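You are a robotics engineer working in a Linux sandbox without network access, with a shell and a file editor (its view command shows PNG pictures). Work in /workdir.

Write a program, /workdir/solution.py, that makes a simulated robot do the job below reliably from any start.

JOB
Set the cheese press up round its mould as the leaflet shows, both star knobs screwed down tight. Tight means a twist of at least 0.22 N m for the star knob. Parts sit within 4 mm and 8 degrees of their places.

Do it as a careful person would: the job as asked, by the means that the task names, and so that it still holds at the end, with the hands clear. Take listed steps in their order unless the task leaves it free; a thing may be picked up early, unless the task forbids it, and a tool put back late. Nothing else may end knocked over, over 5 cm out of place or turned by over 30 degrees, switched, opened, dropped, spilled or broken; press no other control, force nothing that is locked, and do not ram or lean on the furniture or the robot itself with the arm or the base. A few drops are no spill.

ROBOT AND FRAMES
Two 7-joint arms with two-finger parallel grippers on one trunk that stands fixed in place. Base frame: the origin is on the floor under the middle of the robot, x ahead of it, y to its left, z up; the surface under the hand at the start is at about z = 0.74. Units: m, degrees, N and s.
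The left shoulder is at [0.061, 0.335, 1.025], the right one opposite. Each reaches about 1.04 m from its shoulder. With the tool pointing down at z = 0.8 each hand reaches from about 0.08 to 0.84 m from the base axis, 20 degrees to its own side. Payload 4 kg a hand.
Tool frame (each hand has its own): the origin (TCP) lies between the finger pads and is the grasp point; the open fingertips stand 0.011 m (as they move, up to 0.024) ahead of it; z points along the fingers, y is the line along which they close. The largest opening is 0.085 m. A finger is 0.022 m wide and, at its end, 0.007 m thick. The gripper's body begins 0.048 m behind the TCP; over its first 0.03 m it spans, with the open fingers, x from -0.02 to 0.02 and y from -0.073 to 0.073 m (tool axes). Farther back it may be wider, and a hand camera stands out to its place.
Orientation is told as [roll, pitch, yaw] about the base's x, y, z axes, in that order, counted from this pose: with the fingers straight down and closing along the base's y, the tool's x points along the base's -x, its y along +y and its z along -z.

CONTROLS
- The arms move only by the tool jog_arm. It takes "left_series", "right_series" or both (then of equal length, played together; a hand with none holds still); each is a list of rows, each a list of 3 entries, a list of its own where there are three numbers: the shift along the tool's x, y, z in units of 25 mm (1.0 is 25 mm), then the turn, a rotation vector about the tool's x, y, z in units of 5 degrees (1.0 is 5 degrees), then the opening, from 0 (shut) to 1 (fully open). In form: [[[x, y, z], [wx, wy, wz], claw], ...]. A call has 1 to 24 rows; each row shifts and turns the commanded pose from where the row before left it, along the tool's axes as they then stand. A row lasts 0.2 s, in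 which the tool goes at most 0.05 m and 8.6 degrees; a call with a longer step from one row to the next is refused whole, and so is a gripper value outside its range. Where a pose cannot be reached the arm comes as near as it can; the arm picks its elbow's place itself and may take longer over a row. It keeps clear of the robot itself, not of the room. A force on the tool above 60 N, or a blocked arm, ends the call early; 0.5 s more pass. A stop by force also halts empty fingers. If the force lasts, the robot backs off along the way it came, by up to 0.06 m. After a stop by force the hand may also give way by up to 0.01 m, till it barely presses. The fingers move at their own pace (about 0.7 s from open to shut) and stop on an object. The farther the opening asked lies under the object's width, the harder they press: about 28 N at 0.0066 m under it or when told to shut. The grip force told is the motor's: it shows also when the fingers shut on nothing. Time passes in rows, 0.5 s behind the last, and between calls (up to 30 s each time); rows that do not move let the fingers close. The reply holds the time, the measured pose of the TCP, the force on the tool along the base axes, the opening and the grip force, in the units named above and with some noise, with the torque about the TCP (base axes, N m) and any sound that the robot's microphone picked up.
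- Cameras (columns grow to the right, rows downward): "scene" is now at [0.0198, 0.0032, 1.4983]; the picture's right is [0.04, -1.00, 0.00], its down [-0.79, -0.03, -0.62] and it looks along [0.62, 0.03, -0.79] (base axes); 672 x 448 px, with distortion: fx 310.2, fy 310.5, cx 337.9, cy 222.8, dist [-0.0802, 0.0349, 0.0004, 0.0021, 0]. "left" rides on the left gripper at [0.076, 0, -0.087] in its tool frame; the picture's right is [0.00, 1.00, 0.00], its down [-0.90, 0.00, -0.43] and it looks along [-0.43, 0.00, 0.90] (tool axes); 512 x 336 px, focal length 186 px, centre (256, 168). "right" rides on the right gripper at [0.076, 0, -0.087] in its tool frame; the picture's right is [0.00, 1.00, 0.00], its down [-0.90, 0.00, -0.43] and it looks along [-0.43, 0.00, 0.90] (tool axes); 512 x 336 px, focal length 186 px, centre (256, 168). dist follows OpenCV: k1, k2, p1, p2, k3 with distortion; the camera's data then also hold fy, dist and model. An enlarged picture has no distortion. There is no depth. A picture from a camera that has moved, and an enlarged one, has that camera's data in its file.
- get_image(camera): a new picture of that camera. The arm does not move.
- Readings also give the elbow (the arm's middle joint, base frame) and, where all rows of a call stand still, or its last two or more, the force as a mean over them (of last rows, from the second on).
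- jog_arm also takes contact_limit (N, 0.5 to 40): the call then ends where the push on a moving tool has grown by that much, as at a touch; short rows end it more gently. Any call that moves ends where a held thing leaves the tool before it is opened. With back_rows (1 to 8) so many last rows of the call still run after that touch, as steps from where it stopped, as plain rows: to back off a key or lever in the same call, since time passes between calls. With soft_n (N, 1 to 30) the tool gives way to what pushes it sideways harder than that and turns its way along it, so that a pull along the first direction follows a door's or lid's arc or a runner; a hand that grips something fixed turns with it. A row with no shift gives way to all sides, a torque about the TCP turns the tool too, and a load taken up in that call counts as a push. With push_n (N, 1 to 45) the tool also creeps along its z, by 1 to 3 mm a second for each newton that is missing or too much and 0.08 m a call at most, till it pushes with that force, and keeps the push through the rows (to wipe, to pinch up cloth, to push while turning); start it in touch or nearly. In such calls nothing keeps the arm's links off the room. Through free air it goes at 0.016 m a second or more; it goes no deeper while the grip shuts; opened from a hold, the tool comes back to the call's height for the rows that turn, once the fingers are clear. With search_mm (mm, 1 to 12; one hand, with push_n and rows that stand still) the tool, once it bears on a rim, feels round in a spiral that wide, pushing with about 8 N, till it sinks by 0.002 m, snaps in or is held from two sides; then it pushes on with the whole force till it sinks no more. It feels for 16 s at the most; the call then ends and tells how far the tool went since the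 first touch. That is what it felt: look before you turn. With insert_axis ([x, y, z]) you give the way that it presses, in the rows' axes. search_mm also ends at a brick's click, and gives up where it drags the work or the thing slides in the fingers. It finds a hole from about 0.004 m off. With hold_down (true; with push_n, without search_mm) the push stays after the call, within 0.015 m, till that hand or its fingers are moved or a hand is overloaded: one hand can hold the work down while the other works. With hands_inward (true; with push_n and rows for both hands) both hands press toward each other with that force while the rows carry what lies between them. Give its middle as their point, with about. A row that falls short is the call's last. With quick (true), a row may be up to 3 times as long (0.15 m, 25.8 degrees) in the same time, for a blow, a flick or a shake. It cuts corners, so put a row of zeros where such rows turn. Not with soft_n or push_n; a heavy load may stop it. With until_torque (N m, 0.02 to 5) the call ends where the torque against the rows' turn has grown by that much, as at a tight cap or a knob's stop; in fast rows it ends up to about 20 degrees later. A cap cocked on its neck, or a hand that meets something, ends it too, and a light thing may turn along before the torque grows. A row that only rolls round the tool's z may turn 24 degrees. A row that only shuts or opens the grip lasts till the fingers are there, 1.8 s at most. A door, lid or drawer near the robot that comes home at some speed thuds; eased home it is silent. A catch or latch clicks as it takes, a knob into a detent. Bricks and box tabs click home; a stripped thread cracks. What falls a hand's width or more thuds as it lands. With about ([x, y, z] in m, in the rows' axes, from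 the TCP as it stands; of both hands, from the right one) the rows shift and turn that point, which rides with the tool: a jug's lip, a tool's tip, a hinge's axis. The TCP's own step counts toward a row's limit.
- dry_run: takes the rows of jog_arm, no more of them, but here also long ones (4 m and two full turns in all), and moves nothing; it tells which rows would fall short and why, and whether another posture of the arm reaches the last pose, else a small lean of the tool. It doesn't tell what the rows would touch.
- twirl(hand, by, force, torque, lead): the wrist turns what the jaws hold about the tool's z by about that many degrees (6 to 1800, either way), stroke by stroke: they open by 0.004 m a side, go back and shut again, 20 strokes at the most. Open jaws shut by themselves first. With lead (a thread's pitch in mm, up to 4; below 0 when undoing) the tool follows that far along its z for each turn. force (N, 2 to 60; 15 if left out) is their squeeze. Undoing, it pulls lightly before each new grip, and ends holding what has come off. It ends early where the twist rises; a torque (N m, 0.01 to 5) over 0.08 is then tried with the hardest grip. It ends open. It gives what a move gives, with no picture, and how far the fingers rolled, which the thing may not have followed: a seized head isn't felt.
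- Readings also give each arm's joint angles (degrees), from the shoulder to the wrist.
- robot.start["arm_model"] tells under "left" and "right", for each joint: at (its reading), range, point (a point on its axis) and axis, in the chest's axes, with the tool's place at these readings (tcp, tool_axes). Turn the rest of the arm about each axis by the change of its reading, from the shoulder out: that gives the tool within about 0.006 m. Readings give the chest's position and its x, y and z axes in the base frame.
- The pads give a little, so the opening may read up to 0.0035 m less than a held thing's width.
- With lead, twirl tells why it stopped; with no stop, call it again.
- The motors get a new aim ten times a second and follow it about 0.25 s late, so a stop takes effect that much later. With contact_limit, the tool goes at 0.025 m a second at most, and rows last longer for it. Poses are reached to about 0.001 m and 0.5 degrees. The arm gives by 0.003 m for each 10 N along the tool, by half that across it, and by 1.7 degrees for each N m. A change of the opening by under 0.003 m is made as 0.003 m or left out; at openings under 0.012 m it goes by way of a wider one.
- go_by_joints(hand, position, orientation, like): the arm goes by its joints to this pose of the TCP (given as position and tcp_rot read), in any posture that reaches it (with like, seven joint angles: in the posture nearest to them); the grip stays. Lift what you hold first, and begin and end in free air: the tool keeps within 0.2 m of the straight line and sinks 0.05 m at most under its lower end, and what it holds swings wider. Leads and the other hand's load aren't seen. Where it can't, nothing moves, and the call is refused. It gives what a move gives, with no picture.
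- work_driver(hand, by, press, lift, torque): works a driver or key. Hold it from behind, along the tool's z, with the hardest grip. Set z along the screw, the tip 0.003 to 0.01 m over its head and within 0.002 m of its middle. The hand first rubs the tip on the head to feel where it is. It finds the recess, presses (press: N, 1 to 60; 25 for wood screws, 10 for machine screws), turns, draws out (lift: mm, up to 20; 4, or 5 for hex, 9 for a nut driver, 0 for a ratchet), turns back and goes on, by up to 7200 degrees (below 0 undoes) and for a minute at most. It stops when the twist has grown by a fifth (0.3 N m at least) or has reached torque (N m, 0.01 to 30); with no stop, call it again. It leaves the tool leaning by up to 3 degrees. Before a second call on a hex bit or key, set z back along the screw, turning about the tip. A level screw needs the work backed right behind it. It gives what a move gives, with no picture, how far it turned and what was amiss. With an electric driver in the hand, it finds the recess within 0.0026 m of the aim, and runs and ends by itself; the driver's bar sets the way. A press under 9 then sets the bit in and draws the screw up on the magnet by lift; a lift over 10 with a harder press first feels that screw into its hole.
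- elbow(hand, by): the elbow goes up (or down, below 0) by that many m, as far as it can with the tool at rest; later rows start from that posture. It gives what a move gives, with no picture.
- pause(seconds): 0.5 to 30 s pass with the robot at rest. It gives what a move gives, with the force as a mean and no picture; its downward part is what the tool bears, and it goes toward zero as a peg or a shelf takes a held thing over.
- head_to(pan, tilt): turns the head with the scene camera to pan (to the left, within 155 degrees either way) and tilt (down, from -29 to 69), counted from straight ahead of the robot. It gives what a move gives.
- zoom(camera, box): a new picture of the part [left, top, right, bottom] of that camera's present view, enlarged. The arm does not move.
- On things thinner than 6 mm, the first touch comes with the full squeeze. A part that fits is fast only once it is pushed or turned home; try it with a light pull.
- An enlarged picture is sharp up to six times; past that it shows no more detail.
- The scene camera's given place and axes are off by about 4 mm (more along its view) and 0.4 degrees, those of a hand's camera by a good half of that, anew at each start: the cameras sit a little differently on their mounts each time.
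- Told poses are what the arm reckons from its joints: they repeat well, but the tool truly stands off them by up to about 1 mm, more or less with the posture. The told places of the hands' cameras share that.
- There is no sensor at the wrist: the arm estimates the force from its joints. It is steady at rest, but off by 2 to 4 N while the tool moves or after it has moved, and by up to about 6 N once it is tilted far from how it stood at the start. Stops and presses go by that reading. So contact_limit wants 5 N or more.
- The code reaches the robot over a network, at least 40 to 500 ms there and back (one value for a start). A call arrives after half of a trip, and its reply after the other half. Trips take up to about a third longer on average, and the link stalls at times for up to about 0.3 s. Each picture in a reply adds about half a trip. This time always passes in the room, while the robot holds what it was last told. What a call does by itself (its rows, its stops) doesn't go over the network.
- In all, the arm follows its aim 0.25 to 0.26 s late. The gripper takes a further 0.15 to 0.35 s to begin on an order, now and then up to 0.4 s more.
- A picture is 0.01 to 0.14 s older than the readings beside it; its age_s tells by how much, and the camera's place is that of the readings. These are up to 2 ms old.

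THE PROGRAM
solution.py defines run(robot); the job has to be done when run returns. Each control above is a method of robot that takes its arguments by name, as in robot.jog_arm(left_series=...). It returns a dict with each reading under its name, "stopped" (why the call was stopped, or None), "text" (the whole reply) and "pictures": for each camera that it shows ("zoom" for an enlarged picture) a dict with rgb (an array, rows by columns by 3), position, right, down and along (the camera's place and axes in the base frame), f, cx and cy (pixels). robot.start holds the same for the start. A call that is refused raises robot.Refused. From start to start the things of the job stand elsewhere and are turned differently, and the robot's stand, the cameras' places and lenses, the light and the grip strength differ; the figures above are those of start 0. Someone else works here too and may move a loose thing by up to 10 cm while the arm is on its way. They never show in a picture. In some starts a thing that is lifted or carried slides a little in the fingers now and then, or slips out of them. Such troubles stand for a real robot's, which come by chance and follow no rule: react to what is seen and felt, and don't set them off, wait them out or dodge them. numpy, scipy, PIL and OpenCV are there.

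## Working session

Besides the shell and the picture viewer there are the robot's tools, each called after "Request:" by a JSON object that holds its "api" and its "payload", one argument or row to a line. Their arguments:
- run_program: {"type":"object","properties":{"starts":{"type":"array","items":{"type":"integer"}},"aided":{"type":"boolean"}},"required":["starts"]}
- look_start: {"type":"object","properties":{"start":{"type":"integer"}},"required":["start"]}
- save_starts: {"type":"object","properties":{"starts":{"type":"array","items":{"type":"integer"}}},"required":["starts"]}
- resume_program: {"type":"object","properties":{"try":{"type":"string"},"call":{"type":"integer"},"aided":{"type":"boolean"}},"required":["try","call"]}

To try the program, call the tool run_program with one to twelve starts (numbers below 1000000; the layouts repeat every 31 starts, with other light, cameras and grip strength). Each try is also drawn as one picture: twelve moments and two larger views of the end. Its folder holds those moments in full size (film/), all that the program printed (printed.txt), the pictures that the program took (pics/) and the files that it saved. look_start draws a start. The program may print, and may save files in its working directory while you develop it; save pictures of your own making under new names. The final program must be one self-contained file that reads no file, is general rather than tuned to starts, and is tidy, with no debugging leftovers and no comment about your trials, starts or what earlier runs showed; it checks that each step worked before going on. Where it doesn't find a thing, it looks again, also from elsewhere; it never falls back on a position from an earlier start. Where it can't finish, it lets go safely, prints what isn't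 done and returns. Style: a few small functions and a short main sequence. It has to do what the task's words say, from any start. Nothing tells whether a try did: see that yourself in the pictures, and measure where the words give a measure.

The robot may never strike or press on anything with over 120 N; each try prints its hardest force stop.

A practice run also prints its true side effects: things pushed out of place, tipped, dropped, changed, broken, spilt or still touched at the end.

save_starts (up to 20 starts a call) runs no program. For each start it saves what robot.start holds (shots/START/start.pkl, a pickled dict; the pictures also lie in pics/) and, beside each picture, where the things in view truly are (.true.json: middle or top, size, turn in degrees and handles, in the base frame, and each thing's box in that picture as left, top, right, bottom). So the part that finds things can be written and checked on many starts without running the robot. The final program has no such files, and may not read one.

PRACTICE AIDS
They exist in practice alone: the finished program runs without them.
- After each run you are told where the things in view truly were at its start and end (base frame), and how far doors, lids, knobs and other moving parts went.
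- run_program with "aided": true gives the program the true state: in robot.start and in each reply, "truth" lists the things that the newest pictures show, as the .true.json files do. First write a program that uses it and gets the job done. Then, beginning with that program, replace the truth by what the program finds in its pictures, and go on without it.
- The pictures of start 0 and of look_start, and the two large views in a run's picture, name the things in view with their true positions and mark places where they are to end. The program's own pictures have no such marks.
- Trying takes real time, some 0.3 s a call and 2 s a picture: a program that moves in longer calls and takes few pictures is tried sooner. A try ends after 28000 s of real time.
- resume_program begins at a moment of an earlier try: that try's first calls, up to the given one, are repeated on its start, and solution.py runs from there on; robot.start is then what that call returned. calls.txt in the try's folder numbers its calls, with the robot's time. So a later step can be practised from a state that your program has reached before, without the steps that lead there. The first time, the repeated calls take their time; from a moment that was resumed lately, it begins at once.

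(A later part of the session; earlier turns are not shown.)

```bash
cd /workdir/dev; cat a_geom.py b_view.py c_fit.py
```

```text
"""Assembles the cheese press. Lengths are in mm, angles in degrees, poses are 4x4 matrices."""
from contextlib import suppress
from copy import copy
from dataclasses import dataclass
from functools import cache, partial
from itertools import product, zip_longest

import cv2
import numpy as np
from numpy.linalg import inv
from scipy.spatial.transform import Rotation

X, Y, Z = np.eye(3)


# ---------------------------------------------------------------- poses

def unit(v):
    return v / np.maximum(np.linalg.norm(v, axis=-1, keepdims=True), 1e-9)


def frame(at=(0, 0, 0), axes=np.eye(3)):
    pose = np.eye(4)
    pose[:3, :3], pose[:3, 3] = axes, at
    return pose


def turn(vector):
    return frame(axes=Rotation.from_rotvec(vector, degrees=True).as_matrix())


def turn_of(pose):
    return Rotation.from_matrix(pose[:3, :3]).as_rotvec(degrees=True)


def apply(pose, points):
    return np.asarray(points, float) @ pose[:3, :3].T + pose[:3, 3]


def nudged(pose, shift=(0, 0, 0), vector=(0, 0, 0)):
    """The pose shifted, and turned about its own origin, along the outer axes."""
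    return frame(pose[:3, 3] + shift, turn(vector)[:3, :3] @ pose[:3, :3])


def raised(pose, height):
    return frame(pose[:3, 3] + height * Z, pose[:3, :3])


def difference(pose, other):
    """The shift and the turn that lead from the other pose to this one."""
    return np.r_[pose[:3, 3] - other[:3, 3], turn_of(pose @ inv(other))]


def angle(a, b):
    return np.degrees(np.arccos(np.clip(unit(a) @ unit(b), -1, 1)))


def heading(v):
    return np.degrees(np.arctan2(v[1], v[0]))


def spaced(first, last, longest):
    return np.linspace(first, last, 1 + int(np.ceil(abs(last - first) / longest)))


# ---------------------------------------------------------------- shapes

@dataclass
class Shape:
    """Edges are rows of (point, tangent, radius): with a radius, the outline of a round bar."""
    edges: np.ndarray
    distance: callable

    def __add__(self, other):
        return Shape(np.vstack([self.edges, other.edges]),
                     lambda p: np.minimum(self.distance(p), other.distance(p)))

    def placed(self, pose):
        edges = np.c_[apply(pose, self.edges[:, :3]), self.edges[:, 3:6] @ pose[:3, :3].T, self.edges[:, 6]]
        back = inv(pose)
        return Shape(edges, lambda p: self.distance(apply(back, p)))


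def path(points, radius=0):
    middles, tangents = (points[1:] + points[:-1]) / 2, unit(np.diff(points, axis=0))
    return np.vstack([np.c_[middles, tangents, np.full(len(middles), r)] for r in {radius, -radius}])


def line(a, b, radius=0, step=3):
    return path(np.linspace(a, b, 2 + int(np.linalg.norm(np.subtract(a, b)) / step)), radius)


def circle(radius, z, x=0, wave=lambda a: 1):
    a = np.radians(np.arange(-.5, 360))
    rows = path(np.c_[x + radius * wave(a) * np.cos(a), radius * wave(a) * np.sin(a), np.full(len(a), z)])
    return rows[::12 if radius < 7 else 6 if radius < 25 else 4]


def revolved(profile, wave=lambda a: 1):
    """A solid turned from a closed (radius, height) profile that runs outward along its underside first."""
    corners = np.array(profile, float)
    low = np.array([-4, corners[:, 1].min() - 4])
    high = corners.max(0) + 4
    mask = np.zeros(((high - low) * 8).astype(int)[::-1] + 1, np.uint8)
    drawn = np.where([True, False] & (corners == 0), low, corners)
    cv2.fillPoly(mask, [np.round((drawn - low) * 8).astype(np.int32)], 1)
    table = (cv2.distanceTransform(1 - mask, cv2.DIST_L2, 5) - cv2.distanceTransform(mask, cv2.DIST_L2, 5)) / 8

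    def distance(p):
        r, z = np.hypot(p[..., 0], p[..., 1]) / wave(np.arctan2(p[..., 1], p[..., 0])), p[..., 2]
        near_r, near_z = np.minimum(r, high[0] - .2), np.clip(z, low[1], high[1] - .2)
        inner = table[((near_z - low[1]) * 8 + .5).astype(int), ((near_r - low[0]) * 8 + .5).astype(int)]
        return inner + np.hypot(r - near_r, z - near_z)

    edges = [circle(r, z, wave=wave) for r, z in corners if r > 0]
    edges += [line((0, 0, z0), (0, 0, z1), r0, 1.5) for (r0, z0), (r1, z1) in zip(corners, corners[1:])
              if r0 == r1 and z1 > z0 + 4 and wave(0) == 1]
    return Shape(np.vstack(edges), distance)


def box(size, rounding=0):
    half = np.array(size) / 2
    corners = np.array(list(product((-1, 1), repeat=3))) * (half - rounding)
    edges = [line(a, b, rounding, 3 if np.abs(a - b).sum() < 40 else 6) for a, b in product(corners, corners)
             if (a != b).sum() == 1 and a.sum() < b.sum()]

    def distance(p):
        out = np.abs(p) - half + rounding
        return np.linalg.norm(np.maximum(out, 0), axis=-1) + np.minimum(out.max(-1), 0) - rounding

    return Shape(np.vstack(edges), distance)


def block(low, high, rounding=0):
    return box(np.subtract(high, low), rounding).placed(frame(np.add(low, high) / 2))


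def with_edges(shape, *edges):
    return Shape(np.vstack([shape.edges, *edges]), shape.distance)


def coil(radius, wire, turns, heights):
    """A spring whose wire is at the given heights after the given numbers of turns."""
    t = np.linspace(0, turns[-1], int(24 * turns[-1]) + 1)
    points = np.c_[radius * np.cos(2 * np.pi * t), radius * np.sin(2 * np.pi * t), np.interp(t, turns, heights)]

    def distance(p):
        laps = np.arctan2(p[..., 1], p[..., 0])[..., None] / (2 * np.pi) % 1 + np.arange(np.ceil(turns[-1]))
        gap = np.abs(np.interp(laps, turns, heights) - p[..., 2:]).min(-1)
        return np.hypot(np.hypot(p[..., 0], p[..., 1]) - radius, gap) - wire

    return Shape(path(points, wire), distance)


# ---------------------------------------------------------------- pictures

class View:
    """A picture with the pose of its camera, and whatever may stand in front of the things sought."""

    def __init__(self, picture, pose, screens=(), faint=.15):
        self.rgb, self.pose, self.screens, self.faint = picture["rgb"], pose, screens, faint
        self.f, self.centre = picture["f"], np.array([picture["cx"], picture["cy"]]) - .5
        tone = cv2.GaussianBlur(np.sqrt(self.rgb.astype(np.float32) + 8), (0, 0), 1)
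        self.slope = [cv2.Sobel(tone, -1, 1, 0) / 8, cv2.Sobel(tone, -1, 0, 1) / 8]
        self.lines = self.thin_lines()

    def thin_lines(self):
        """For each pixel on an edge, the cosine and sine of twice its direction, times its clearness."""
        gx, gy = self.slope
        both = np.dstack([(gx * gx - gy * gy).sum(2), 2 * (gx * gy).sum(2)])
        power = np.linalg.norm(both, axis=2)
        way = np.arctan2(both[..., 1], both[..., 0]) / 2
        step = np.dstack([np.cos(way), np.sin(way)])
        grid = np.dstack(np.meshgrid(np.arange(power.shape[1]), np.arange(power.shape[0])))
        ridge = (power >= sample(power, grid + step)) & (power > sample(power, grid - step))
        floor = self.faint ** 2 + 6 * np.percentile(power, 35)
        return (both * (ridge / (power + floor))[..., None]).astype(np.float32)

    def past(self, others, part):
        """The same view, knowing that the other parts may hide this one."""
        sight = np.linspace(part.middle, self.pose[:3, 3], 30)
        view = copy(self)
        view.screens = [*self.screens, *(o for o in others if o.distance(sight).min() < part.radius)]
        return view

    def project(self, points, shifts=None):
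        """The points' pixels; with shifts, a row of them for each shift."""
        q = np.moveaxis(apply(inv(self.pose), points), -1, 0)
        if shifts is not None:
            q = q[:, None].astype(np.float32) + (shifts @ self.pose[:3, :3]).T[..., None].astype(np.float32)
        depth = np.maximum(q[2], 1) / self.f
        return np.stack([q[0] / depth + float(self.centre[0]), q[1] / depth + float(self.centre[1])], -1)

    def scale(self, point):
        """Pixels for each mm at that point."""
        return self.f / apply(inv(self.pose), point)[2]

    def on_level(self, pixels, z):
        rays = np.insert((np.asarray(pixels) - self.centre) / self.f, 2, 1, axis=-1) @ self.pose[:3, :3].T
        return self.pose[:3, 3] + rays * (z - self.pose[2, 3]) / rays[..., 2:]

    def outline(self, shape, pose):
        """The shape's edge points that show in this picture, with their pixels and their normals there.
        Of points that fall together, one is kept."""
        eye = apply(inv(pose), self.pose[:3, 3])
        points, tangents, radii = shape.edges[:, :3], shape.edges[:, 3:6], shape.edges[:, 6:]
        sight = eye - points
        side = unit(np.cross(tangents, sight))
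        toward = np.cross(side, tangents)
        share = radii / np.maximum((toward * sight).sum(1, keepdims=True), 1.01 * np.abs(radii) + 1e-9)
        points = points + radii * (side * np.sqrt(1 - share ** 2) + toward * share)
        pixels = self.project(apply(pose, points))
        keep = ((pixels > 3) & (pixels < np.array(self.rgb.shape[1::-1]) - 4)).all(1)
        points, tangents, pixels = points[keep], tangents[keep], pixels[keep]
        rays = points[:, None] + unit(eye - points)[:, None] * np.geomspace(1, 110, 34)[:, None]
        keep = shape.distance(rays).min(1, initial=9) > -.25
        for screen in self.screens:
            keep[keep] = in_sight(apply(pose, points[keep]), self.pose[:3, 3], screen)
        cells = np.floor(pixels[keep] / (.7 * self.scale(apply(pose, shape.edges[0, :3])))) @ (1, 1e5)
        keep = np.flatnonzero(keep)[np.sort(np.unique(cells, return_index=True)[1])]
        points, pixels = points[keep], pixels[keep]
        along = unit(self.project(apply(pose, points + .1 * tangents[keep])) - pixels)
        return apply(pose, points), pixels, along[:, ::-1] * (1, -1)

    def nearest_edges(self, pixels, normals, reach):
        """How far along each normal the best edge lies, and how clear it is."""
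        steps = np.arange(-np.ceil(reach) - 1, np.ceil(reach) + 2)
        spots = pixels[:, None] + normals[:, None] * steps[:, None]
        along = normals[:, None, ::-1] * (1, -1)
        gx, gy = (sum(sample(g, spots + k * along) for k in (-2, 0, 2)) / 3 for g in self.slope)
        nx, ny = normals[:, None, :1], normals[:, None, 1:]
        across = np.linalg.norm(gx * nx + gy * ny, axis=2)
        slanted = np.linalg.norm(gx * ny - gy * nx, axis=2)[:, 1:-1]
        before, here, after = across[:, :-2], across[:, 1:-1], across[:, 2:]
        peak = (here >= before) & (here > after) & (here > 2 * slanted)
        offset = steps[1:-1] + np.where(peak, (before - after) / np.minimum(before - 2 * here + after, -1e-9) / 2, 0)
        clear = peak * here ** 2 / (here ** 2 + self.faint ** 2)
        best = np.arange(len(pixels)), (clear * np.exp(-(offset / reach) ** 2)).argmax(1)
        return offset[best], clear[best]


def in_sight(points, eye, screen):
    """Which of the points the screen does not hide from the eye."""
    way, span = unit(eye - points), np.linalg.norm(eye - points, axis=1)
    gone, clear = np.ones(len(points)), np.ones(len(points), bool)
    while (going := np.flatnonzero(clear & (gone < span))).size:
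        room = screen.distance(points[going] + way[going] * gone[going, None])
        clear[going] = room > .3
        gone[going] += np.maximum(room, 3)
    return clear


def sample(image, spots):
    """The image's values at rows of pixels."""
    return np.concatenate([cv2.remap(image, some.astype(np.float32), None, cv2.INTER_LINEAR)
                           for some in np.split(spots, range(30000, len(spots), 30000))])


# ---------------------------------------------------------------- fitting shapes to pictures

def edge_equations(shape, pose, view, reach):
    """Weighted rows that tie a shift and a turn of the pose to the edges seen within reach mm."""
    points, pixels, normals = view.outline(shape, pose)
    if len(points) == 0:
        return np.zeros((0, 6)), np.zeros(0)
    reach = max(reach * view.scale(points.mean(0)), 1.5)
    offset, clear = view.nearest_edges(pixels, normals, reach)
    depth = apply(inv(view.pose), points)[:, 2:]
    pull = np.c_[normals * view.f, -(normals * (pixels - view.centre)).sum(1)] / depth @ view.pose[:3, :3].T
    rows = np.c_[pull, np.radians(np.cross(points - pose[:3, 3], pull))]
    weight = np.sqrt(clear) / (1 + (2.5 * offset / reach) ** 2) / (reach / 1.5)
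    return rows * weight[:, None], offset * weight


def refine(shape, pose, views, stiffness, reaches):
    """Pull the pose onto the edges; the 6x6 stiffness holds it back toward where it began."""
    first = pose
    for reach in reaches:
        moved = difference(pose, first)
        rows, offsets = zip(*(edge_equations(shape, pose, view, reach) for view in views))
        step = np.linalg.lstsq(np.vstack([*rows, stiffness]), np.concatenate([*offsets, -stiffness @ moved]))[0]
        pose = nudged(pose, step[:3], step[3:])
    return pose


def stiff(shifts, turns, axes=np.eye(3)):
    """Stiffness for the given spreads of shift and turn along the given axes."""
    spreads = np.r_[np.ones(3) * shifts, np.ones(3) * turns]
    return np.kron(np.eye(2), axes.T) / spreads[:, None]


def hits(shape, pose, views):
    """For each of the shape's visible edge points, how well the pictures show it."""
    found = [np.zeros(8)]
    for view in views:
        points, pixels, normals = view.outline(shape, pose)
        if len(points):
            slack = max(.3 * view.scale(points.mean(0)), 1)
            offset, clear = view.nearest_edges(pixels, normals, slack)
            found.append(clear * np.exp(-(offset / slack) ** 2))
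    return np.concatenate(found)


def evidence(shape, pose, views):
    """How many more of the shape's edge points the pictures show than chance would."""
    return (hits(shape, pose, views) - .24).sum()


def matches(shape, guesses, views, shifts, blur):
    """How well the shape meets the pictures' edges, for each guessed pose moved by each shift."""
    totals, counts = np.zeros((len(guesses), len(shifts))), np.full((len(guesses), 1), 8)
    for view in views:
        shrink = min(1, 1.2 / (blur * view.scale(guesses[0][:3, 3])))
        lines = cv2.resize(view.lines, None, fx=shrink, fy=shrink, interpolation=cv2.INTER_AREA)
        lines = cv2.GaussianBlur(lines, (0, 0), 1.2) / shrink
        for i, pose in enumerate(guesses):
            points, _, normals = view.outline(shape, pose)
            if len(points) == 0:
                continue
            some = slice(None, None, 1 + len(points) // 140)
            nx, ny = normals[some].T.astype(np.float32)
            for batch in (slice(j, j + 500) for j in range(0, len(shifts), 500)):
                found = sample(lines, (view.project(points[some], shifts[batch]) + .5) * shrink - .5)
                match = found[..., 0] * (nx * nx - ny * ny) + found[..., 1] * (2 * nx * ny)
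                totals[i, batch] += np.clip(match, -.1, .3).mean(1) * len(points)
            counts[i] += len(points)
    return totals / counts


def peaks(values, places, apart, count):
    """The indices of the highest values whose places lie so far apart."""
    values = values.copy()
    for _ in range(count):
        best = values.argmax()
        if values[best] > -np.inf:
            yield best
        values[np.linalg.norm(places - places[best], axis=1) < apart] = -np.inf


def grid(reach, step, axes=np.eye(3)):
    marks = [np.arange(-(r // step), r // step + 1) * step for r in reach]
    return np.stack(np.meshgrid(*marks), -1).reshape(-1, 3) @ axes.T


def locate(shape, guesses, views, shifts, stiffness, blur=1.2, tries=6):
    """The pose near one of the guesses that suits the pictures best, and the share of its edges that they show."""
    found = [(values[i], nudged(pose, shifts[i]))
             for pose, values in zip(guesses, matches(shape, guesses, views, shifts, blur))
             for i in peaks(values, shifts, 3 * blur, 3)]
    starts = [guesses[0], *(pose for _, pose in sorted(found, key=lambda f: -f[0])[:tries])]
    reaches = np.geomspace(2 * max(blur, 1.2), .3, 7)
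    poses = [refine(shape, pose, views, stiffness, reaches) for pose in starts]
    best = refine(shape, max(poses, key=lambda pose: evidence(shape, pose, views)), views, stiffness, reaches[2:])
    return best, hits(shape, best, views).mean()
```

```bash
cd /workdir/dev; cat d_parts.py e_arm.py
```

```text
# ---------------------------------------------------------------- the parts

TABLE, BOARD, RESTS, ROD_X, ROD_TOP = 740, 750, 758, 82.3, 168
KNOB_SEAT, PITCH, TURNS = 156.5, 1.25, 6

# Redness, blueness, brightness and busyness against the board's grey, in the order of finding.
TONES = {"mould": (.04, -.09, .33, .03), "follower": (-.37, .32, -.3, .04),
         "tray": (.01, -.02, -.17, .01), "dark bar": (.29, -.22, -.6, .12), "pale bar": (.19, -.34, 0, .12),
         "pusher block": (.37, -.34, -.78, .06), "pin": (.8, -.02, -.9, .18), "knob": (.08, -.18, -.6, .17),
         "spring cup": (.03, -.02, -.94, .18), "spring": (.03, -.03, -.22, .23)}


@dataclass(eq=False)
class Part:
    """Grips are (cost, pose of the fingertips in the part), tilts the ways in which it may rest.
    The part fits the same every spin degrees."""
    name: str
    shape: Shape
    width: float = 0
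    grips: list = ()
    tilts: tuple = (0,)
    spin: int = 15
    pose: np.ndarray = None

    def __post_init__(self):
        points = self.shape.edges[:, :3]
        self.height = points[:, 2].max()
        self.radius = np.linalg.norm(points - self.height / 2 * Z, axis=1).max() + 2

    @property
    def middle(self):
        return apply(self.pose, self.height / 2 * Z)

    def distance(self, points):
        return self.shape.distance(apply(inv(self.pose), points))

    def upended(self, pose):
        return pose @ frame((30.1 if self.name == "spring" else self.height) * Z) @ turn(180 * X)

    def twins(self):
        """The poses in which the part looks as it does now; a spring may be used either way up."""
        return [self.pose, self.upended(self.pose)] if self.name == "spring" else [self.pose]


def pinches(low, shifts=(0,), leans=(0, 12, -12, 22, -22, 33, -33, 45, -45)):
    """Grips from above, leaning about the closing line, with the pads' lowest corner at the given height."""
    grips = []
    for lean, shift in product(leans, shifts):
        side = np.sign(lean) or 1
        corner = frame((side * (11 * (1 - abs(lean) / 45) + shift), 0, low)) @ turn(lean * Y) @ turn(180 * X)
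        grips.append((abs(lean) / 15 + abs(shift) / 12, corner @ frame((-side * 11, 0, 0))))
    return grips


def side_pinches(part):
    """Grips across the part's middle, also from its side and from beneath, with which it can be turned over."""
    return [((6 - depth + abs(up)) / 4, frame((part.height / 2 + up) * Z) @ turn(side * lean * Y) @ turn(180 * X) @ frame(depth * Z))
            for side, lean, up, depth in product((1, -1), (45, 68, 90, 112, 135), (0, 3, -3), (6, 2.5))]


def star(depth):
    return lambda a: 1 - depth * (1 - np.cos(6 * a)) / 2


def make_plate(pose=None):
    return Part("plate", block((-105, -62, 0), (105, 62, 20), 2.3), pose=pose)


def make_base():
    rod = revolved([(0, 26), (3.85, 26), (3.85, 166.7), (3, ROD_TOP), (0, ROD_TOP)])
    ring = revolved([(46.5, 20), (50, 20), (50, 25), (48, 25), (46.5, 23.5)])
    return Part("base", make_plate().shape + ring + rod.placed(frame(ROD_X * X)) + rod.placed(frame(-ROD_X * X)), spin=180)


def make_tray():
    shape = revolved([(0, 0), (44.6, 0), (52, 20), (49.3, 20), (42.4, 4.7), (38.4, 4.7), (38.4, 8.5),
                      (36.8, 8.5), (35.5, 4.7), (0, 4.7)])
    wall = frame((0, 46.4, 9.5)) @ turn(-22 * X)
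    grips = [(cost, wall @ grip) for cost, grip in pinches(0, leans=(0, 12, -12, 22, -22))]
    return Part("tray", shape, 3.5, grips, (0, 8))


def make_mould():
    shape = revolved([(0, 0), (35, 0), (35, 50), (32.45, 50), (32.45, 29.3), (0, 29.3)])
    return Part("mould", shape, 70, pinches(27), (0, 12, 90))


def make_follower():
    shape = revolved([(0, 0), (30, 0), (31, 1), (31, 7), (30, 8), (10, 8), (10, 30.6), (8.6, 32), (0, 32)])
    return Part("follower", shape, 20, pinches(15), (0, 14))


def make_pusher():
    shape = revolved([(11.5, 0), (19.4, 0), (20, .6), (20, 33.4), (19.4, 34), (0, 34), (0, 24), (10.5, 24), (10.5, 1)])
    return Part("pusher block", shape, 40, pinches(16), (0, 14, 28, 90))


def make_bar(name, height, middle):
    holes = [circle(r, z, x) for x, r in ((-ROD_X, 4.78), (0, middle), (ROD_X, 4.78)) for z in (0, height)]
    shape = with_edges(block((-102, -14, 0), (102, 14, height)), *holes)
    grips = [(cost + extra, grip) for extra, low in ((0, 2), (2, 6)) for cost, grip in pinches(low, range(-60, 61, 20))]
    return Part(name, shape, 28, grips, (0, 13, 26), 180)


def make_cup():
    shape = revolved([(4.6, 0), (13.7, 0), (14, .3), (14, 10), (12.5, 10), (11.55, 9), (11.55, 4), (5.4, 4), (4.6, 3.1)])
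    return Part("spring cup", shape, 28, pinches(1.7, (0, 3)), (0, 18, 36, 90))


def make_spring():
    return Part("spring", coil(8.83, 2.05, [0, 1, 5, 6], [2.45, 3.2, 26.8, 27.7]), 21.8, pinches(9, (0, 7)), (0, 25, 90))


def make_pin():
    shape = revolved([(0, 0), (3, 0), (3.8, .9), (3.8, 63.1), (3, 64), (0, 64)])
    shape.edges = shape.edges[np.abs(shape.edges[:, 2] - 63.1) > .01]
    bands = [circle(3.8, z + side) for z in (46, 51, 56) for side in (-.6, .6)]
    return Part("pin", with_edges(shape, *bands), 7.6, pinches(42, (0, 12.5)), (0, 90))


def make_knob():
    grip = revolved([(4.28, 6.4), (16.7, 6.4), (18.1, 7.8), (18.1, 17.6), (16.7, 19), (4.28, 19)], star(.145))
    grip.edges = grip.edges[np.hypot(*grip.edges[:, :2].T) > 6]
    hub = revolved([(4.28, 0), (9, 0), (9, 6.4), (4.28, 6.4)])
    shape = with_edges(grip + hub, circle(9.8, 19, wave=star(.18)), circle(4.28, 19))
    return Part("knob", shape, 33, pinches(6, (0, 3)), (0, 14, 30, 90))


def make_board():
    """The parts board with its rests, pegs and pin holder, and the table under it."""
    shape = block((-390, -150, 0), (390, 150, 10))
    for x, y in product((-55, 55), (62, 112)):
        shape += block((x - 3, y - 18, 10), (x + 3, y + 18, 18))
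    for x, y, radius, top in ((-255, 25, 5.5, 20), (255, 25, 5.5, 20), (-190, 5, 11, 24)):
        shape += revolved([(0, 10), (radius, 10), (radius, top), (0, top)]).placed(frame((x, y, 0)))
    return Part("board", shape + Shape(np.zeros((0, 7)), lambda p: p[..., 2]), spin=180)


def make_leaflet():
    return Part("leaflet", block((-210, -6, 0), (210, 6, 325)))


# ---------------------------------------------------------------- the arms

MOUNT = frame((76, 0, -87)) @ turn(-25.4 * Y) @ turn(90 * Z)
UPPER_ARM, FOREARM, WRIST, OPEN = 420.8, 314.4, 309.5, 85


def fingertip(width):
    """How far the fingertips stand ahead of the TCP at that opening."""
    return np.sqrt(57.5 ** 2 - (width / 2 - 5.7) ** 2) - 33


@cache
def pad():
    """A finger's end, with the middle of its inner tip edge at the origin."""
    a = np.radians(np.arange(0, 91, 15))
    arc = (6.15, -4.8) + 4.8 * np.c_[np.cos(a), np.sin(a)]
    edges = [line((6.15, 0, -4.8), (6.15, 6.65, -4.8), 4.8, .4), line((10.95, 1.55, -37.45), (10.95, 6.65, -37.45), 0, .4)]
    for y in (0, 1.55, 6.65):
        edges.append(line((-6.15, y, 0), (6.15, y, 0), 0, 1))
        for side in (1, -1):
            edges += [path(np.c_[side * arc[:, 0], np.full(len(a), y), arc[:, 1]]),
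                      line((side * 10.95, y, -37.45), (side * 10.95, y, -4.8), 0, 1.5)]
    slab, corners = block((-10.95, 0, -37.45), (10.95, 6.65, 0)), block((-10.95, -99, -99), (10.95, 99, 0), 4.8)
    return Shape(np.vstack(edges), lambda p: np.maximum(slab.distance(p), corners.distance(p)))


def pair(shape):
    return shape + shape.placed(frame(axes=np.diag([1., -1, 1])))


@cache
def fingers(width):
    finger = Shape(pad().edges[::3], pad().distance) + block((-9, 6.5, -38), (9, 13, -11)) + block((-20, 0, -58), (20, 33, -38))
    link = block((-21, 7, -90), (21, width / 2 + 36, min(fingertip(width) - 50, -33)))
    return pair(finger.placed(frame((0, width / 2, fingertip(width)))) + link) + block((-24, -10, -90), (24, 10, -57))


@cache
def gripper(width):
    """The whole hand, with some room to spare round its body and its camera."""
    body = block((-45, -50, -150), (45, 50, -76), 12) + block((-54, -54, -370), (54, 54, -130), 30)
    return fingers(width) + body + block((40, -30, -130), (108, 30, -70), 8)


def camera_pose(picture):
    axes = Rotation.from_matrix(np.transpose([picture[key] for key in ("right", "down", "along")]))
    return frame(np.array(picture["position"]) * 1000, axes.as_matrix())


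def zoom(robot, camera, lens, point, radius):
    """An enlarged picture round a point that is given in the camera's axes."""
    size = np.array(lens["rgb"].shape[1::-1])
    scale = lens["f"] / max(point[2], 1)
    half = size * np.clip(radius * scale / size[1], 1 / 12, 1 / 2)
    middle = np.clip(point[:2] * scale + (lens["cx"], lens["cy"]), half, size - half)
    return robot.zoom(camera=camera, box=np.r_[middle - half, middle + half].tolist())["pictures"]["zoom"]


def swing(pose):
    """The turn that leans the tool from pointing straight down."""
    return unit(np.cross(-Z, pose[:3, 2])) * angle(-Z, pose[:3, 2])


def hand_pose(position, lean, twist):
    return frame(position) @ turn(lean) @ turn(twist * Z) @ turn(180 * X)


class Trouble(Exception):
    """A step did not go as meant."""


class Arm:
    """The pose is where the tool is read to be, the aim where it was last sent.
    The hold is the load's pose in the tool, the source the tool's pose as it took the load.
    Shunned poses are those in which something has gone wrong."""

    def __init__(self, robot, name, side):
        self.robot, self.name, self.side = robot, name, side
        self.shoulder = np.array([61, 335 * side, 1025])
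        self.width, self.mount, self.load, self.hold, self.source = OPEN, MOUNT, None, None, None
        self.shunned = []
        self.read(robot.start)
        self.lens = robot.start["pictures"][name]
        self.lens_offset = difference(camera_pose(self.lens), self.pose @ MOUNT)[:3]

    def read(self, reply):
        axes = Rotation.from_euler("xyz", reply[self.name + "_tcp_rot"], degrees=True).as_matrix()
        self.pose = self.aim = frame(np.array(reply[self.name + "_position"]) * 1000, axes) @ turn(180 * Y)
        self.opening = reply[self.name + "_opening"] * 1000
        self.elbow = np.array(reply[self.name + "_elbow"]) * 1000 - self.shoulder
        self.force = np.array(reply[self.name + "_contact_force"])  #DEV
        self.moment = np.array(reply[self.name + "_moment"])  #DEV

    def call(self, control, **arguments):
        try:
            reply = getattr(self.robot, control)(**arguments)
        except self.robot.Refused as refusal:
            raise Trouble(f"the {self.name} arm refused to move: {refusal}")
        self.read(reply)
        dev_call(self, control, arguments, reply)  #DEV
        if self.load and (self.opening < max(self.load.width - 5.5, 1.2) or "left the tool" in str(reply["stopped"])):
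            part, self.load = self.load, None
            part.pose = None
            raise Trouble(f"the {part.name} slipped out")
        return reply

    def strain(self, pose):
        """Near zero where the arm is at ease, infinite where it cannot go."""
        wrist = apply(pose, -WRIST * Z) - self.shoulder
        span, along = np.linalg.norm(wrist), unit(wrist)
        if not 310 < span < 724:
            return np.inf
        share = (UPPER_ARM ** 2 - FOREARM ** 2 + span ** 2) / (2 * span)
        elbow = share * along + np.sqrt(UPPER_ARM ** 2 - share ** 2) * unit(Z - along * along[2])
        forearm = (wrist - elbow) @ pose[:3, :3]
        bend, roll, lean = angle(forearm, Z), abs(heading(forearm)), angle(pose[:3, 2], -Z)
        across = -self.side * (wrist[1] + self.shoulder[1])
        if not 15 < bend < 112 or roll > 155 or lean > 58 or across > 200:
            return np.inf
        excess = np.array([(span - 680) / 20, (380 - span) / 50, (bend - 100) / 8, (35 - bend) / 10,
                           (roll - 110) / 35, (lean - 20) / 25, across / 100])
        alike = sum(np.abs(pose - other)[:3, :3].max() < .4 and np.abs(pose - other)[:2, 3].max() < 60 for other in self.shunned)
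        return (np.maximum(excess, 0) ** 2).sum() + 1.5 * alike

    def raise_elbow(self):
        """Bring the elbow back to the top of its circle, from which it drifts as the arm moves."""
        along = unit(apply(self.pose, -WRIST * Z) - self.shoulder)
        out, up = (v - along * (v @ along) for v in (self.elbow, Z))
        if angle(out, up) > 16:
            before = self.pose  #DEV
            self.call("elbow", hand=self.name, by=(np.linalg.norm(out) * unit(up)[2] - out[2]) / 1000)
            note("  elbow", self.name, angle(out, up), angle(self.elbow - along * (self.elbow @ along), up), difference(self.pose, before))  #DEV

    def twist(self, pose):
        """The camera's heading round the tool, counted so that it never passes the wrist's stop."""
        outward = heading(pose[:3, 3] - self.shoulder)
        return outward + (heading((turn(-swing(pose)) @ pose)[:3, 0]) - outward + 180) % 360 - 180

    def route(self, corners, step=30):
        """The poses, one for each row, on straight lines through the corners."""
        poses = []
        for ends in zip(corners, corners[1:]):
            first, last = (np.r_[pose[:3, 3], swing(pose), self.twist(pose)] for pose in ends)
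            shift, lean, twist = (np.linalg.norm(change) for change in np.split(last - first, [3, 6]))
            count = int(np.ceil(max(shift / step, (lean + twist) / 8)))
            poses += [hand_pose(v[:3], v[3:6], v[6]) for v in np.linspace(first, last, count + 1)[1:]]
        return poses

    def play(self, poses, **options):
        steps = [inv(a) @ b for a, b in zip([self.aim, *poses], poses)]
        rows = [[(step[:3, 3] / 25).tolist(), (turn_of(step) / 5).tolist(), self.width / OPEN] for step in steps]
        return not self.call("jog_arm", **{self.name + "_series": rows}, **options)["stopped"]

    def follow(self, poses, **options):
        """Play one row for each pose; true if nothing stopped the arm or held it back."""
        for some in (poses[i:i + 24] for i in range(0, len(poses), 24)):
            if not self.play(some, **options):
                return False
            if np.linalg.norm(difference(self.pose, some[-1])) > 3.5:
                note("    LAG", self.name, difference(self.pose, some[-1]), self.force)  #DEV
                self.play([self.aim] * 3)
            error = difference(self.pose, some[-1])
            if np.linalg.norm(error) < 3.5:
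                self.aim = nudged(some[-1], error[:3] / 6, error[3:] / 6)
            else: note("    OFF", self.name, error, DEV["joints"], [l[:200] for l in DEV["text"].split("\n") if ": [" not in l and not l.startswith(("left_", "right_", "time_s"))])  #DEV
            if np.linalg.norm(error) > 8:
                return False
        return True

    def move(self, *corners, step=30, **options):
        return self.follow(self.route([self.aim, *corners], step) + [corners[-1]], **options)

    def grip(self, width):
        self.width = float(np.clip(width, 0, OPEN))
        self.follow([self.aim] * 4)

    def calibrate(self):
        """Find how the camera sits on its mount from the look of the open fingers; true if they were seen."""
        points = apply(inv(MOUNT), [(0, -45, -3), (0, 45, -3)])
        views = [View(zoom(self.robot, self.name, self.lens, point, 25), MOUNT) for point in points]
        pads = pair(pad().placed(frame((0, 42.65, 10.95))))
        pose, score = locate(pads, [np.eye(4)], views, grid((8, 8, 10), 1), stiff(5, .1), 1)
        note("calibrated", self.name, score, difference(inv(pose) @ MOUNT, MOUNT))  #DEV
        if score > .55:
            self.mount = inv(pose) @ MOUNT
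        return score > .55

    def placed(self, picture):
        """The tool's pose as this picture of its camera was taken."""
        return nudged(camera_pose(picture), -self.lens_offset) @ inv(MOUNT)

    def look(self, point, radius):
        picture = zoom(self.robot, self.name, self.lens, apply(inv(self.pose @ self.mount), point), radius)
        tool = self.placed(picture)
        view = View(picture, tool @ self.mount, [fingers(round(self.opening)).placed(tool)])
        view.tool = tool
        view.opening = self.opening  #DEV
        return view
```

```bash
cd /workdir/dev; cat f_plan.py g_find.py
```

```text
# ---------------------------------------------------------------- planning

def gaps(shape, pose, parts):
    """The room between the shape at that pose and each of the parts near it."""
    found = [99]
    for part in parts:
        into = inv(part.pose) @ pose
        if shape.distance(apply(inv(pose), part.middle)) < part.radius + 20:
            found.append(min(part.shape.distance(apply(into, shape.edges[::2, :3])).min(),
                             shape.distance(apply(inv(into), part.shape.edges[::2, :3])).min()))
    return np.array(found)


def crowding(width, pose, parts):
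    room = gaps(gripper(width), pose, parts)
    return np.inf if room.min() < .6 else (np.maximum(1 - room / 10, 0) ** 2).sum() * 2


def backed_off(pose, distance):
    """The tool drawn back upward in the plane of its pads."""
    return nudged(pose, distance * unit(Z - pose[:3, 1] * pose[2, 1]))


def opened(part):
    return min(part.width + 13, OPEN)


def cheapest(options, extra, bound=np.inf):
    """The (cost, choice) with the lowest cost once the costly extra(choice) is added."""
    best = bound, None
    for cost, choice in sorted(options, key=lambda option: option[0]):
        if cost >= best[0]:
            break
        best = min(best, (cost + extra(choice), choice), key=lambda option: option[0])
    return best


def best_spin(arm, part, pose, grip, rise, others, bound):
    """The cheapest tool pose for this grip on the part at that pose, with room to rise."""
    def extra(tool):
        cost = max(crowding(width, tool, others) for width in (part.width, opened(part)))
        return cost if cost == np.inf else cost + max(crowding(opened(part), backed_off(tool, height), others)
                                                      for height in np.arange(20, rise, 20))

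    tools = [pose @ turn(by * Z) @ grip @ frame(-fingertip(part.width) * Z) for by in range(0, 360, part.spin) if bound > 0]
    return cheapest([(arm.strain(tool) + arm.strain(raised(tool, rise)), tool) for tool in tools], extra, bound)


def plan_carry(arms, part, grips, seats, rise, others):
    """The arm, the part's pose and the tool poses that bring it to one of the (cost, seat)s; None if there is no way."""
    best = np.inf, None
    for (cost, grip), arm, pose in product(sorted(grips, key=lambda g: g[0]), arms, part.twins()):
        cost += max(-arm.side * pose[1, 3], 0) / 100 + .5 * (arm is not arms[0])
        taking, take = best_spin(arm, part, pose, grip, 45, others, best[0] - cost)
        for extra, seat in seats if take is not None else ():
            putting, put = best_spin(arm, part, seat, grip, rise, others, best[0] - cost - taking - extra)
            if put is not None:
                best = cost + taking + putting + extra, (arm, pose, take, put)
    note("plan", part.name, best[0], best[1] and (best[1][0].name, angle(best[1][2][:3, 2], -Z), angle(best[1][3][:3, 2], -Z), best[1][0].twist(best[1][2]), best[1][0].twist(best[1][3])))  #DEV
    return best[1]


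def resting_places(arms, part, board, others):
    """The (cost, pose)s in which the part may be set down on the board: upright, or lying so that it is easy to take."""
    spots = apply(board.pose, grid((340, 100, 0), 20) + 10 * Z)
    spots = spots[board.distance(spots + 100 * Z) > 99.9]
    room = np.min([other.distance(spots + 10 * Z) for other in others if other is not board], axis=0)
    places = []
    for arm in arms:
        spot = spots[(np.minimum(room, 90) - np.linalg.norm(spots - (560, 250 * arm.side, BOARD), axis=1) / 8).argmax()]
        if part.name != "pin":
            places.append((0, frame(spot)))
        for way in range(0, 360, 30):
            middle = frame(spot + part.width / 2 * Z) @ turn(way * Z)
            tools = [middle @ turn(45 * Y) @ turn(180 * X) @ turn(flip * Z) @ frame(-45 * Z) for flip in (0, 180)]
            awkward = min(arm.strain(tool) + 3 * crowding(opened(part), tool, others) for tool in tools)
            places.append((8 + awkward, middle @ turn(90 * Y) @ frame(-part.height / 2 * Z)))
    return sorted((place for place in places if place[0] < np.inf), key=lambda place: place[0])


def plan_drag(arms, part, others):
    """The arm, the pose of its shut fingers on top of the part, and the shift that gives the part more room."""
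    def cramped(shift):
        if min(gaps(part.shape, nudged(part.pose, share * shift + 2.5 * Z), others).min() for share in (.5, 1)) < 0:
            return np.inf
        return (np.maximum(1 - gaps(part.shape, nudged(part.pose, shift + 20 * Z), others) / 60, 0) ** 2).sum()

    shift = min((apply(turn(way * Z), 22 * X) for way in range(0, 360, 30)), key=cramped)
    top = frame((*part.middle[:2], apply(part.pose, part.shape.edges[:, :3])[:, 2].max()))
    tools = [(cost, top @ turn(by * Z) @ grip @ frame(-fingertip(0) * Z)) for cost, grip in pinches(1) for by in range(0, 360, 30)]
    options = [(cost + arm.strain(tool) + arm.strain(nudged(tool, shift)), (arm, tool, shift))
               for arm, (cost, tool) in product(arms, tools)]
    if cramped(shift) < np.inf:
        return cheapest(options, lambda choice: sum(crowding(0, nudged(choice[1], by), others) for by in (0, shift)))[1]


def swung(tool, pivot, by):
    """The tool turned clockwise about the upright through the pivot."""
    return frame(pivot) @ turn(-by * Z) @ frame(-pivot) @ tool


def plan_strokes(arms, knob, sink, others):
    """The arm, the tool pose that starts each stroke on a knob that will sink so far, and the stroke's angle."""
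    pivot, options = knob.pose[:3, 3], []
    for (cost, grip), arm in product(knob.grips, arms):
        first = knob.pose @ grip @ frame(-fingertip(knob.width) * Z)
        tools = [swung(first, pivot, by) for by in range(0, 630, 15)]
        strains = [arm.strain(tool) for tool in tools]
        cost += .5 * (arm is not arms[0])
        options += [(cost + 40 / count + max(strains[i:i + count + 1]), (arm, tools[i:i + count + 1]))
                    for i, count in product(range(24), (2, 6, 10, 14, 18))]

    def extra(choice):
        return max(crowding(opened(knob), raised(tool, -sink), others) for tool in choice[1][::2])

    cost, choice = cheapest(options, extra)
    if choice is None:
        raise Trouble("no way was found to turn the knob")
    arm, tools = choice
    note("strokes", cost, arm.name, angle(tools[0][:3, 2], -Z), arm.twist(tools[0]), 15 * (len(tools) - 1))  #DEV
    return arm, tools[0], 15 * (len(tools) - 1)


def within_reach(arm, pose):
    wrist = apply(pose, -WRIST * Z) - arm.shoulder
    return nudged(pose, -unit(wrist) * max(np.linalg.norm(wrist) - 723, 0))


def bulk(arm):
    shape = gripper(round(max(arm.width, arm.opening)))
    return shape + arm.load.shape.placed(arm.hold) if arm.load else shape


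def rise_clear(arm, others):
    """Draw the hand and its load up out of whatever is round them."""
    height = next((h for h in range(0, 200, 10) if gaps(bulk(arm), raised(arm.aim, h), others).min() > 12), 200)
    if height:
        arm.move(within_reach(arm, raised(arm.aim, height)), step=10)


def travel(arm, goal, others):
    """Go to the goal over the lowest level that is clear of everything, and of any loose part that was moved."""
    shape, ends = bulk(arm), (arm.aim, goal)
    wanted = min(20, *(gaps(shape, end, others).min() - 2 for end in ends))
    lowest = min(end[2, 3] for end in ends)
    if np.linalg.norm((goal - arm.aim)[:2, 3]) > 80:
        lowest = max(lowest, *(BOARD + 72 + end[2, 3] - apply(end, shape.edges[:, :3])[:, 2].min() for end in ends))
    best = -np.inf, None
    for level in np.arange(lowest, 1150, 25):
        corners = [arm.aim, *(raised(end, max(level - end[2, 3], 0)) for end in ends), goal]
        poses = [within_reach(arm, pose) for pose in arm.route(corners, 25)] + [goal]
        room = min(gaps(shape, pose, others).min() for pose in poses)
        best = max(best, (room, poses), key=lambda option: option[0])
        if room >= wanted:
            break
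    if best[0] < wanted: note("    TIGHT travel", best[0], wanted)  #DEV
    arm.raise_elbow()
    if not arm.follow(best[1] + [goal] * 2):
        raise Trouble(f"the {arm.name} arm was stopped on its way")
    arm.raise_elbow()
    if np.linalg.norm(difference(arm.pose, goal)) > 1.6:
        note("    resync", difference(arm.pose, goal))  #DEV
        arm.aim = arm.pose
        arm.move(goal, goal)


def viewpoints(arm, part, others, count, apart):
    """Tool poses whose camera sees the part aslant, twisted so far apart from each other."""
    middle, twists = part.middle, []
    outward = unit((middle - arm.shoulder) * (1, 1, 0))
    poses = [hand_pose(middle, lean * np.cross(outward, Z), twist) @ frame(-(part.radius * .7 + back) * Z)
             for lean, twist, back in product((0, 15, 30, 45), range(0, 360, 20), (55, 85, 130))]

    def sight(pose):
        return (pose @ MOUNT)[:3, 3] - middle

    def hindrance(pose):
        ray = middle + np.linspace(.15, 1, 30)[:, None] * sight(pose)
        if gaps(gripper(OPEN), pose, [part, *others]).min() < 18:
            return np.inf
        return sum(5 for other in others if other.distance(ray).min() < 8)

    for _ in range(count):
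        options = [(arm.strain(pose) + abs(arm.twist(pose) - arm.twist(arm.pose)) / 200 + np.linalg.norm(sight(pose)) / 40
                    + angle(pose[:3, 2], -Z) / 50, pose) for pose in poses
                   if 19 < angle(sight(pose), Z) < 55 and all(abs(arm.twist(pose) - twist) > apart for twist in twists)]
        pose = cheapest(options, hindrance)[1]
        if pose is not None:
            twists.append(arm.twist(pose))
            yield pose


# ---------------------------------------------------------------- finding things

def mosaic(robot, camera, lens, f, top):
    """One large view put together from enlarged pieces of the camera's picture, from that slope downward."""
    pieces = [zoom(robot, camera, lens, np.array([x, top + y, 1]), .2) for x, y in product((-.55, 0, .55), (.19, .54))]
    size, centre = (int(1.64 * f), int(.73 * f)), np.array([.82, -top]) * f
    total = np.full((*size[::-1], 4), 1e-6, np.float32)
    for piece in pieces:
        weight = np.outer(*(np.bartlett(n) for n in piece["rgb"].shape[:2]))[..., None]
        scale = f / piece["f"]
        shift = centre - .5 - scale * (np.array([piece["cx"], piece["cy"]]) - .5)
        total += cv2.warpAffine(np.dstack([piece["rgb"] * weight, weight]), np.c_[scale * np.eye(2), shift], size)
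    picture = dict(pieces[0], rgb=(total[..., :3] / total[..., 3:]).astype(np.uint8), f=f, cx=centre[0], cy=centre[1])
    return View(picture, camera_pose(picture), faint=.45)


def grey_on_wood(view, guesses, shifts, rim):
    """The shifted guess whose rim, a function of a margin, best parts grey inside from wood outside."""
    red, _, blue = np.moveaxis(np.log(view.rgb.astype(np.float32) + 8), 2, 0)
    warmth = cv2.GaussianBlur(red - blue, (0, 0), 4)
    values = np.array([[sample(warmth, view.project(apply(pose, rim(margin)), shifts)).mean(1) for pose in guesses]
                       for margin in (7, -7)])
    i, j = np.unravel_index((values[0] - values[1]).argmax(), values.shape[1:])
    return nudged(guesses[i], shifts[j]), values[0, i, j] - values[1, i, j]


def polyline(*corners):
    return np.vstack([np.linspace(a, b, 16) for a, b in zip(corners, corners[1:])])


def find_board(view):
    """The board's pose as this view has it, and how clearly it shows."""
    def rim(margin):
        corners = (1, 1), (1, -1), (-1, -1), (-1, 1), (1, 1)
        return polyline(*(((390 + margin) * x, (150 + margin) * y, 10) for x, y in corners))

    guesses = [frame((610, 0, TABLE)) @ turn(yaw * Z) for yaw in range(80, 101)]
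    pose, contrast = grey_on_wood(view, guesses, grid((180, 240, 0), 4), rim)
    return refine(make_board().shape, pose, [view], stiff(3, .3), (5, 4, 3, 2, 2, 1.5)), contrast


def find_leaflet(view, board):
    def rim(margin):
        return polyline(*(((210 + margin) * x, 0, z) for x, z in ((1, 90), (1, -margin), (-1, -margin), (-1, 90))))

    guesses = [board.pose @ frame((0, -190, 0)) @ turn(yaw * Z) @ turn(20 * X) for yaw in range(-10, 11, 2)]
    return grey_on_wood(view, guesses, grid((60, 180, 0), 4), rim)[0]


def tones(view, board):
    """Each pixel's redness, blueness, brightness and busyness against the board's grey."""
    logs = np.log(view.rgb.astype(np.float32) + 8)
    greys = sample(logs, view.project(apply(board.pose, grid((370, 130, 0), 10) + 10 * Z))[:, None])[:, 0]
    r, g, b = np.moveaxis(logs - np.median(greys[greys.min(1) > 2.5], axis=0), 2, 0)
    return np.dstack([r - g, b - g, g, np.abs(g - cv2.GaussianBlur(g, (0, 0), 2))])


def attitudes(part, pose, tilts):
    """The part turned about its middle by each of the tilts, toward every side that it can lean to."""
    upright, bar = frame(apply(pose, part.height / 2 * Z)) @ turn(heading(pose[:3, 0]) * Z), part.spin == 180
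    spins = sorted(range(-12, 13, 2), key=abs) if bar else {"knob": (0, 20, 40), "spring": (0, 120, 240)}.get(part.name, (0,))
    poses = []
    for tilt, spin in product(tilts, spins):
        for way in range(0, 360, 360 if tilt % 180 == 0 else 180 if bar else 60 if tilt < 20 else 30):
            leaning = turn(way * Z) @ turn(tilt * X) @ turn(-way * Z)
            poses.append(upright @ (turn(spin * Z) @ leaning if bar else leaning @ turn(spin * Z)) @ frame(-part.height / 2 * Z))
    return poses


def set_down(part, pose, view, board):
    """The pose moved along the line of sight until the part is down on the table, the board or a bar's rests."""
    points = apply(pose, part.shape.edges[:, :3])
    under = np.full(len(points), TABLE)
    for z in (BOARD, RESTS) if part.spin == 180 else (BOARD,):
        under[board.distance(points * (1, 1, 0) + (z - 1) * Z) < 0] = z
    sight = apply(pose, part.height / 2 * Z) - view.pose[:3, 3]
    return nudged(pose, sight * (under - points[:, 2]).max() / sight[2])


def likely_places(part, view, board, known, step):
    """The places on the table whose colour may be the part's and that no known part takes up, with their likeness."""
    places = apply(board.pose, grid((550, 242, 0), step) + (0, -42, 10 + min(part.height / 2, 20)))
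    spots = view.project(places)[:, None]
    spread = min(part.width or 28, 28) / 4 * view.scale(view.on_level(view.centre, BOARD))
    free = np.ones(view.rgb.shape[:2], np.uint8)
    for other in known:
        corners = view.project(apply(other.pose, other.shape.edges[:, :3])).clip(-9999, 9999)
        hull = cv2.convexHull(corners.astype(np.int32))
        cv2.polylines(cv2.fillConvexPoly(free, hull, 0), [hull], True, 0, int(2 * spread) + 1)
    likeness = sample(free, spots)[:, 0].astype(float)
    if part.name in TONES:
        seen = sample(cv2.GaussianBlur(tones(view, board), (0, 0), spread), spots)[:, 0]
        likeness *= np.exp(-(((seen - TONES[part.name]) / (.2, .25, .65, .13)) ** 2).sum(1))
    return places[likeness > .12], likeness[likeness > .12]


def sightings(part, view, board, known):
    """The (score, pose) of each likeness of the part in this view."""
    step, bar = max(2, part.radius / 20), part.spin == 180
    places, likeness = likely_places(part, view, board, known, step)
    if len(places) == 0:
        return
    anchor = frame(view.on_level(view.centre, BOARD), board.pose[:3, :3])
    shifts = (places - anchor[:3, 3]) * (1, 1, 0)
    guesses = [anchor @ turn(yaw * Z) for yaw in (range(-90, 90, 5) if bar else (0, 20, 40))]
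    guesses += [set_down(part, pose, view, board) for pose in attitudes(part, anchor, {90} & {*part.tilts})]
    values = matches(part.shape, guesses, [view], shifts, step * .8)
    for i in peaks(values.max(0) + .12 * likeness, shifts, min(part.radius, 30), 4):
        guess = nudged(guesses[values[:, i].argmax()], shifts[i])
        near = grid((75, 18, 0) if bar else (10, 12, 0), 1.5, turn(heading(guess[:3, 0]) * Z)[:3, :3])
        for tilt in (tilt for tilt in part.tilts if tilt <= 90):
            poses = [set_down(part, pose, view, board) for pose in attitudes(part, guess, [tilt])]
            pose, score = locate(part.shape, poses, [view], near, stiff((9, 9, 2), 3), 1.5, 2)
            yield score - min(tilt, 45) / 600 + .4 * likeness[i] + values[:, i].max(), pose


def identify(part, views):
    """The part's pose, whichever way up it rests, and the share of its edges that the close views show."""
    def worth(fit):
        return evidence(part.shape, fit[0], views) - len(hits(part.shape, fit[0], views)) * angle(fit[0][:3, 2], Z) / 4500

    pose = max((locate(part.shape, attitudes(part, part.pose, [tilt]), views, grid((15, 12, 9), 1.5), stiff(10, 8), 1.5, 3)
                for tilt in part.tilts), key=worth)[0]
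    spins = {"knob": range(0, 60, 12), "spring": range(0, 360, 30)}.get(part.name, [0])
    ends = [pose, part.upended(pose)] if 90 in part.tilts and part.name != "spring" else [pose]
    fits = [locate(part.shape, [end @ turn(spin * Z) for spin in spins], views, grid((2, 2, 8), .7, end[:3, :3]),
                   stiff(10, (10, 10, 5)), .8) for end in ends]
    note("  ends", [(round(float(angle(f[0][:3, 2], Z))), round(float(f[1]), 2), round(float(worth(f)))) for f in fits])  #DEV
    return max(fits, key=worth)
```

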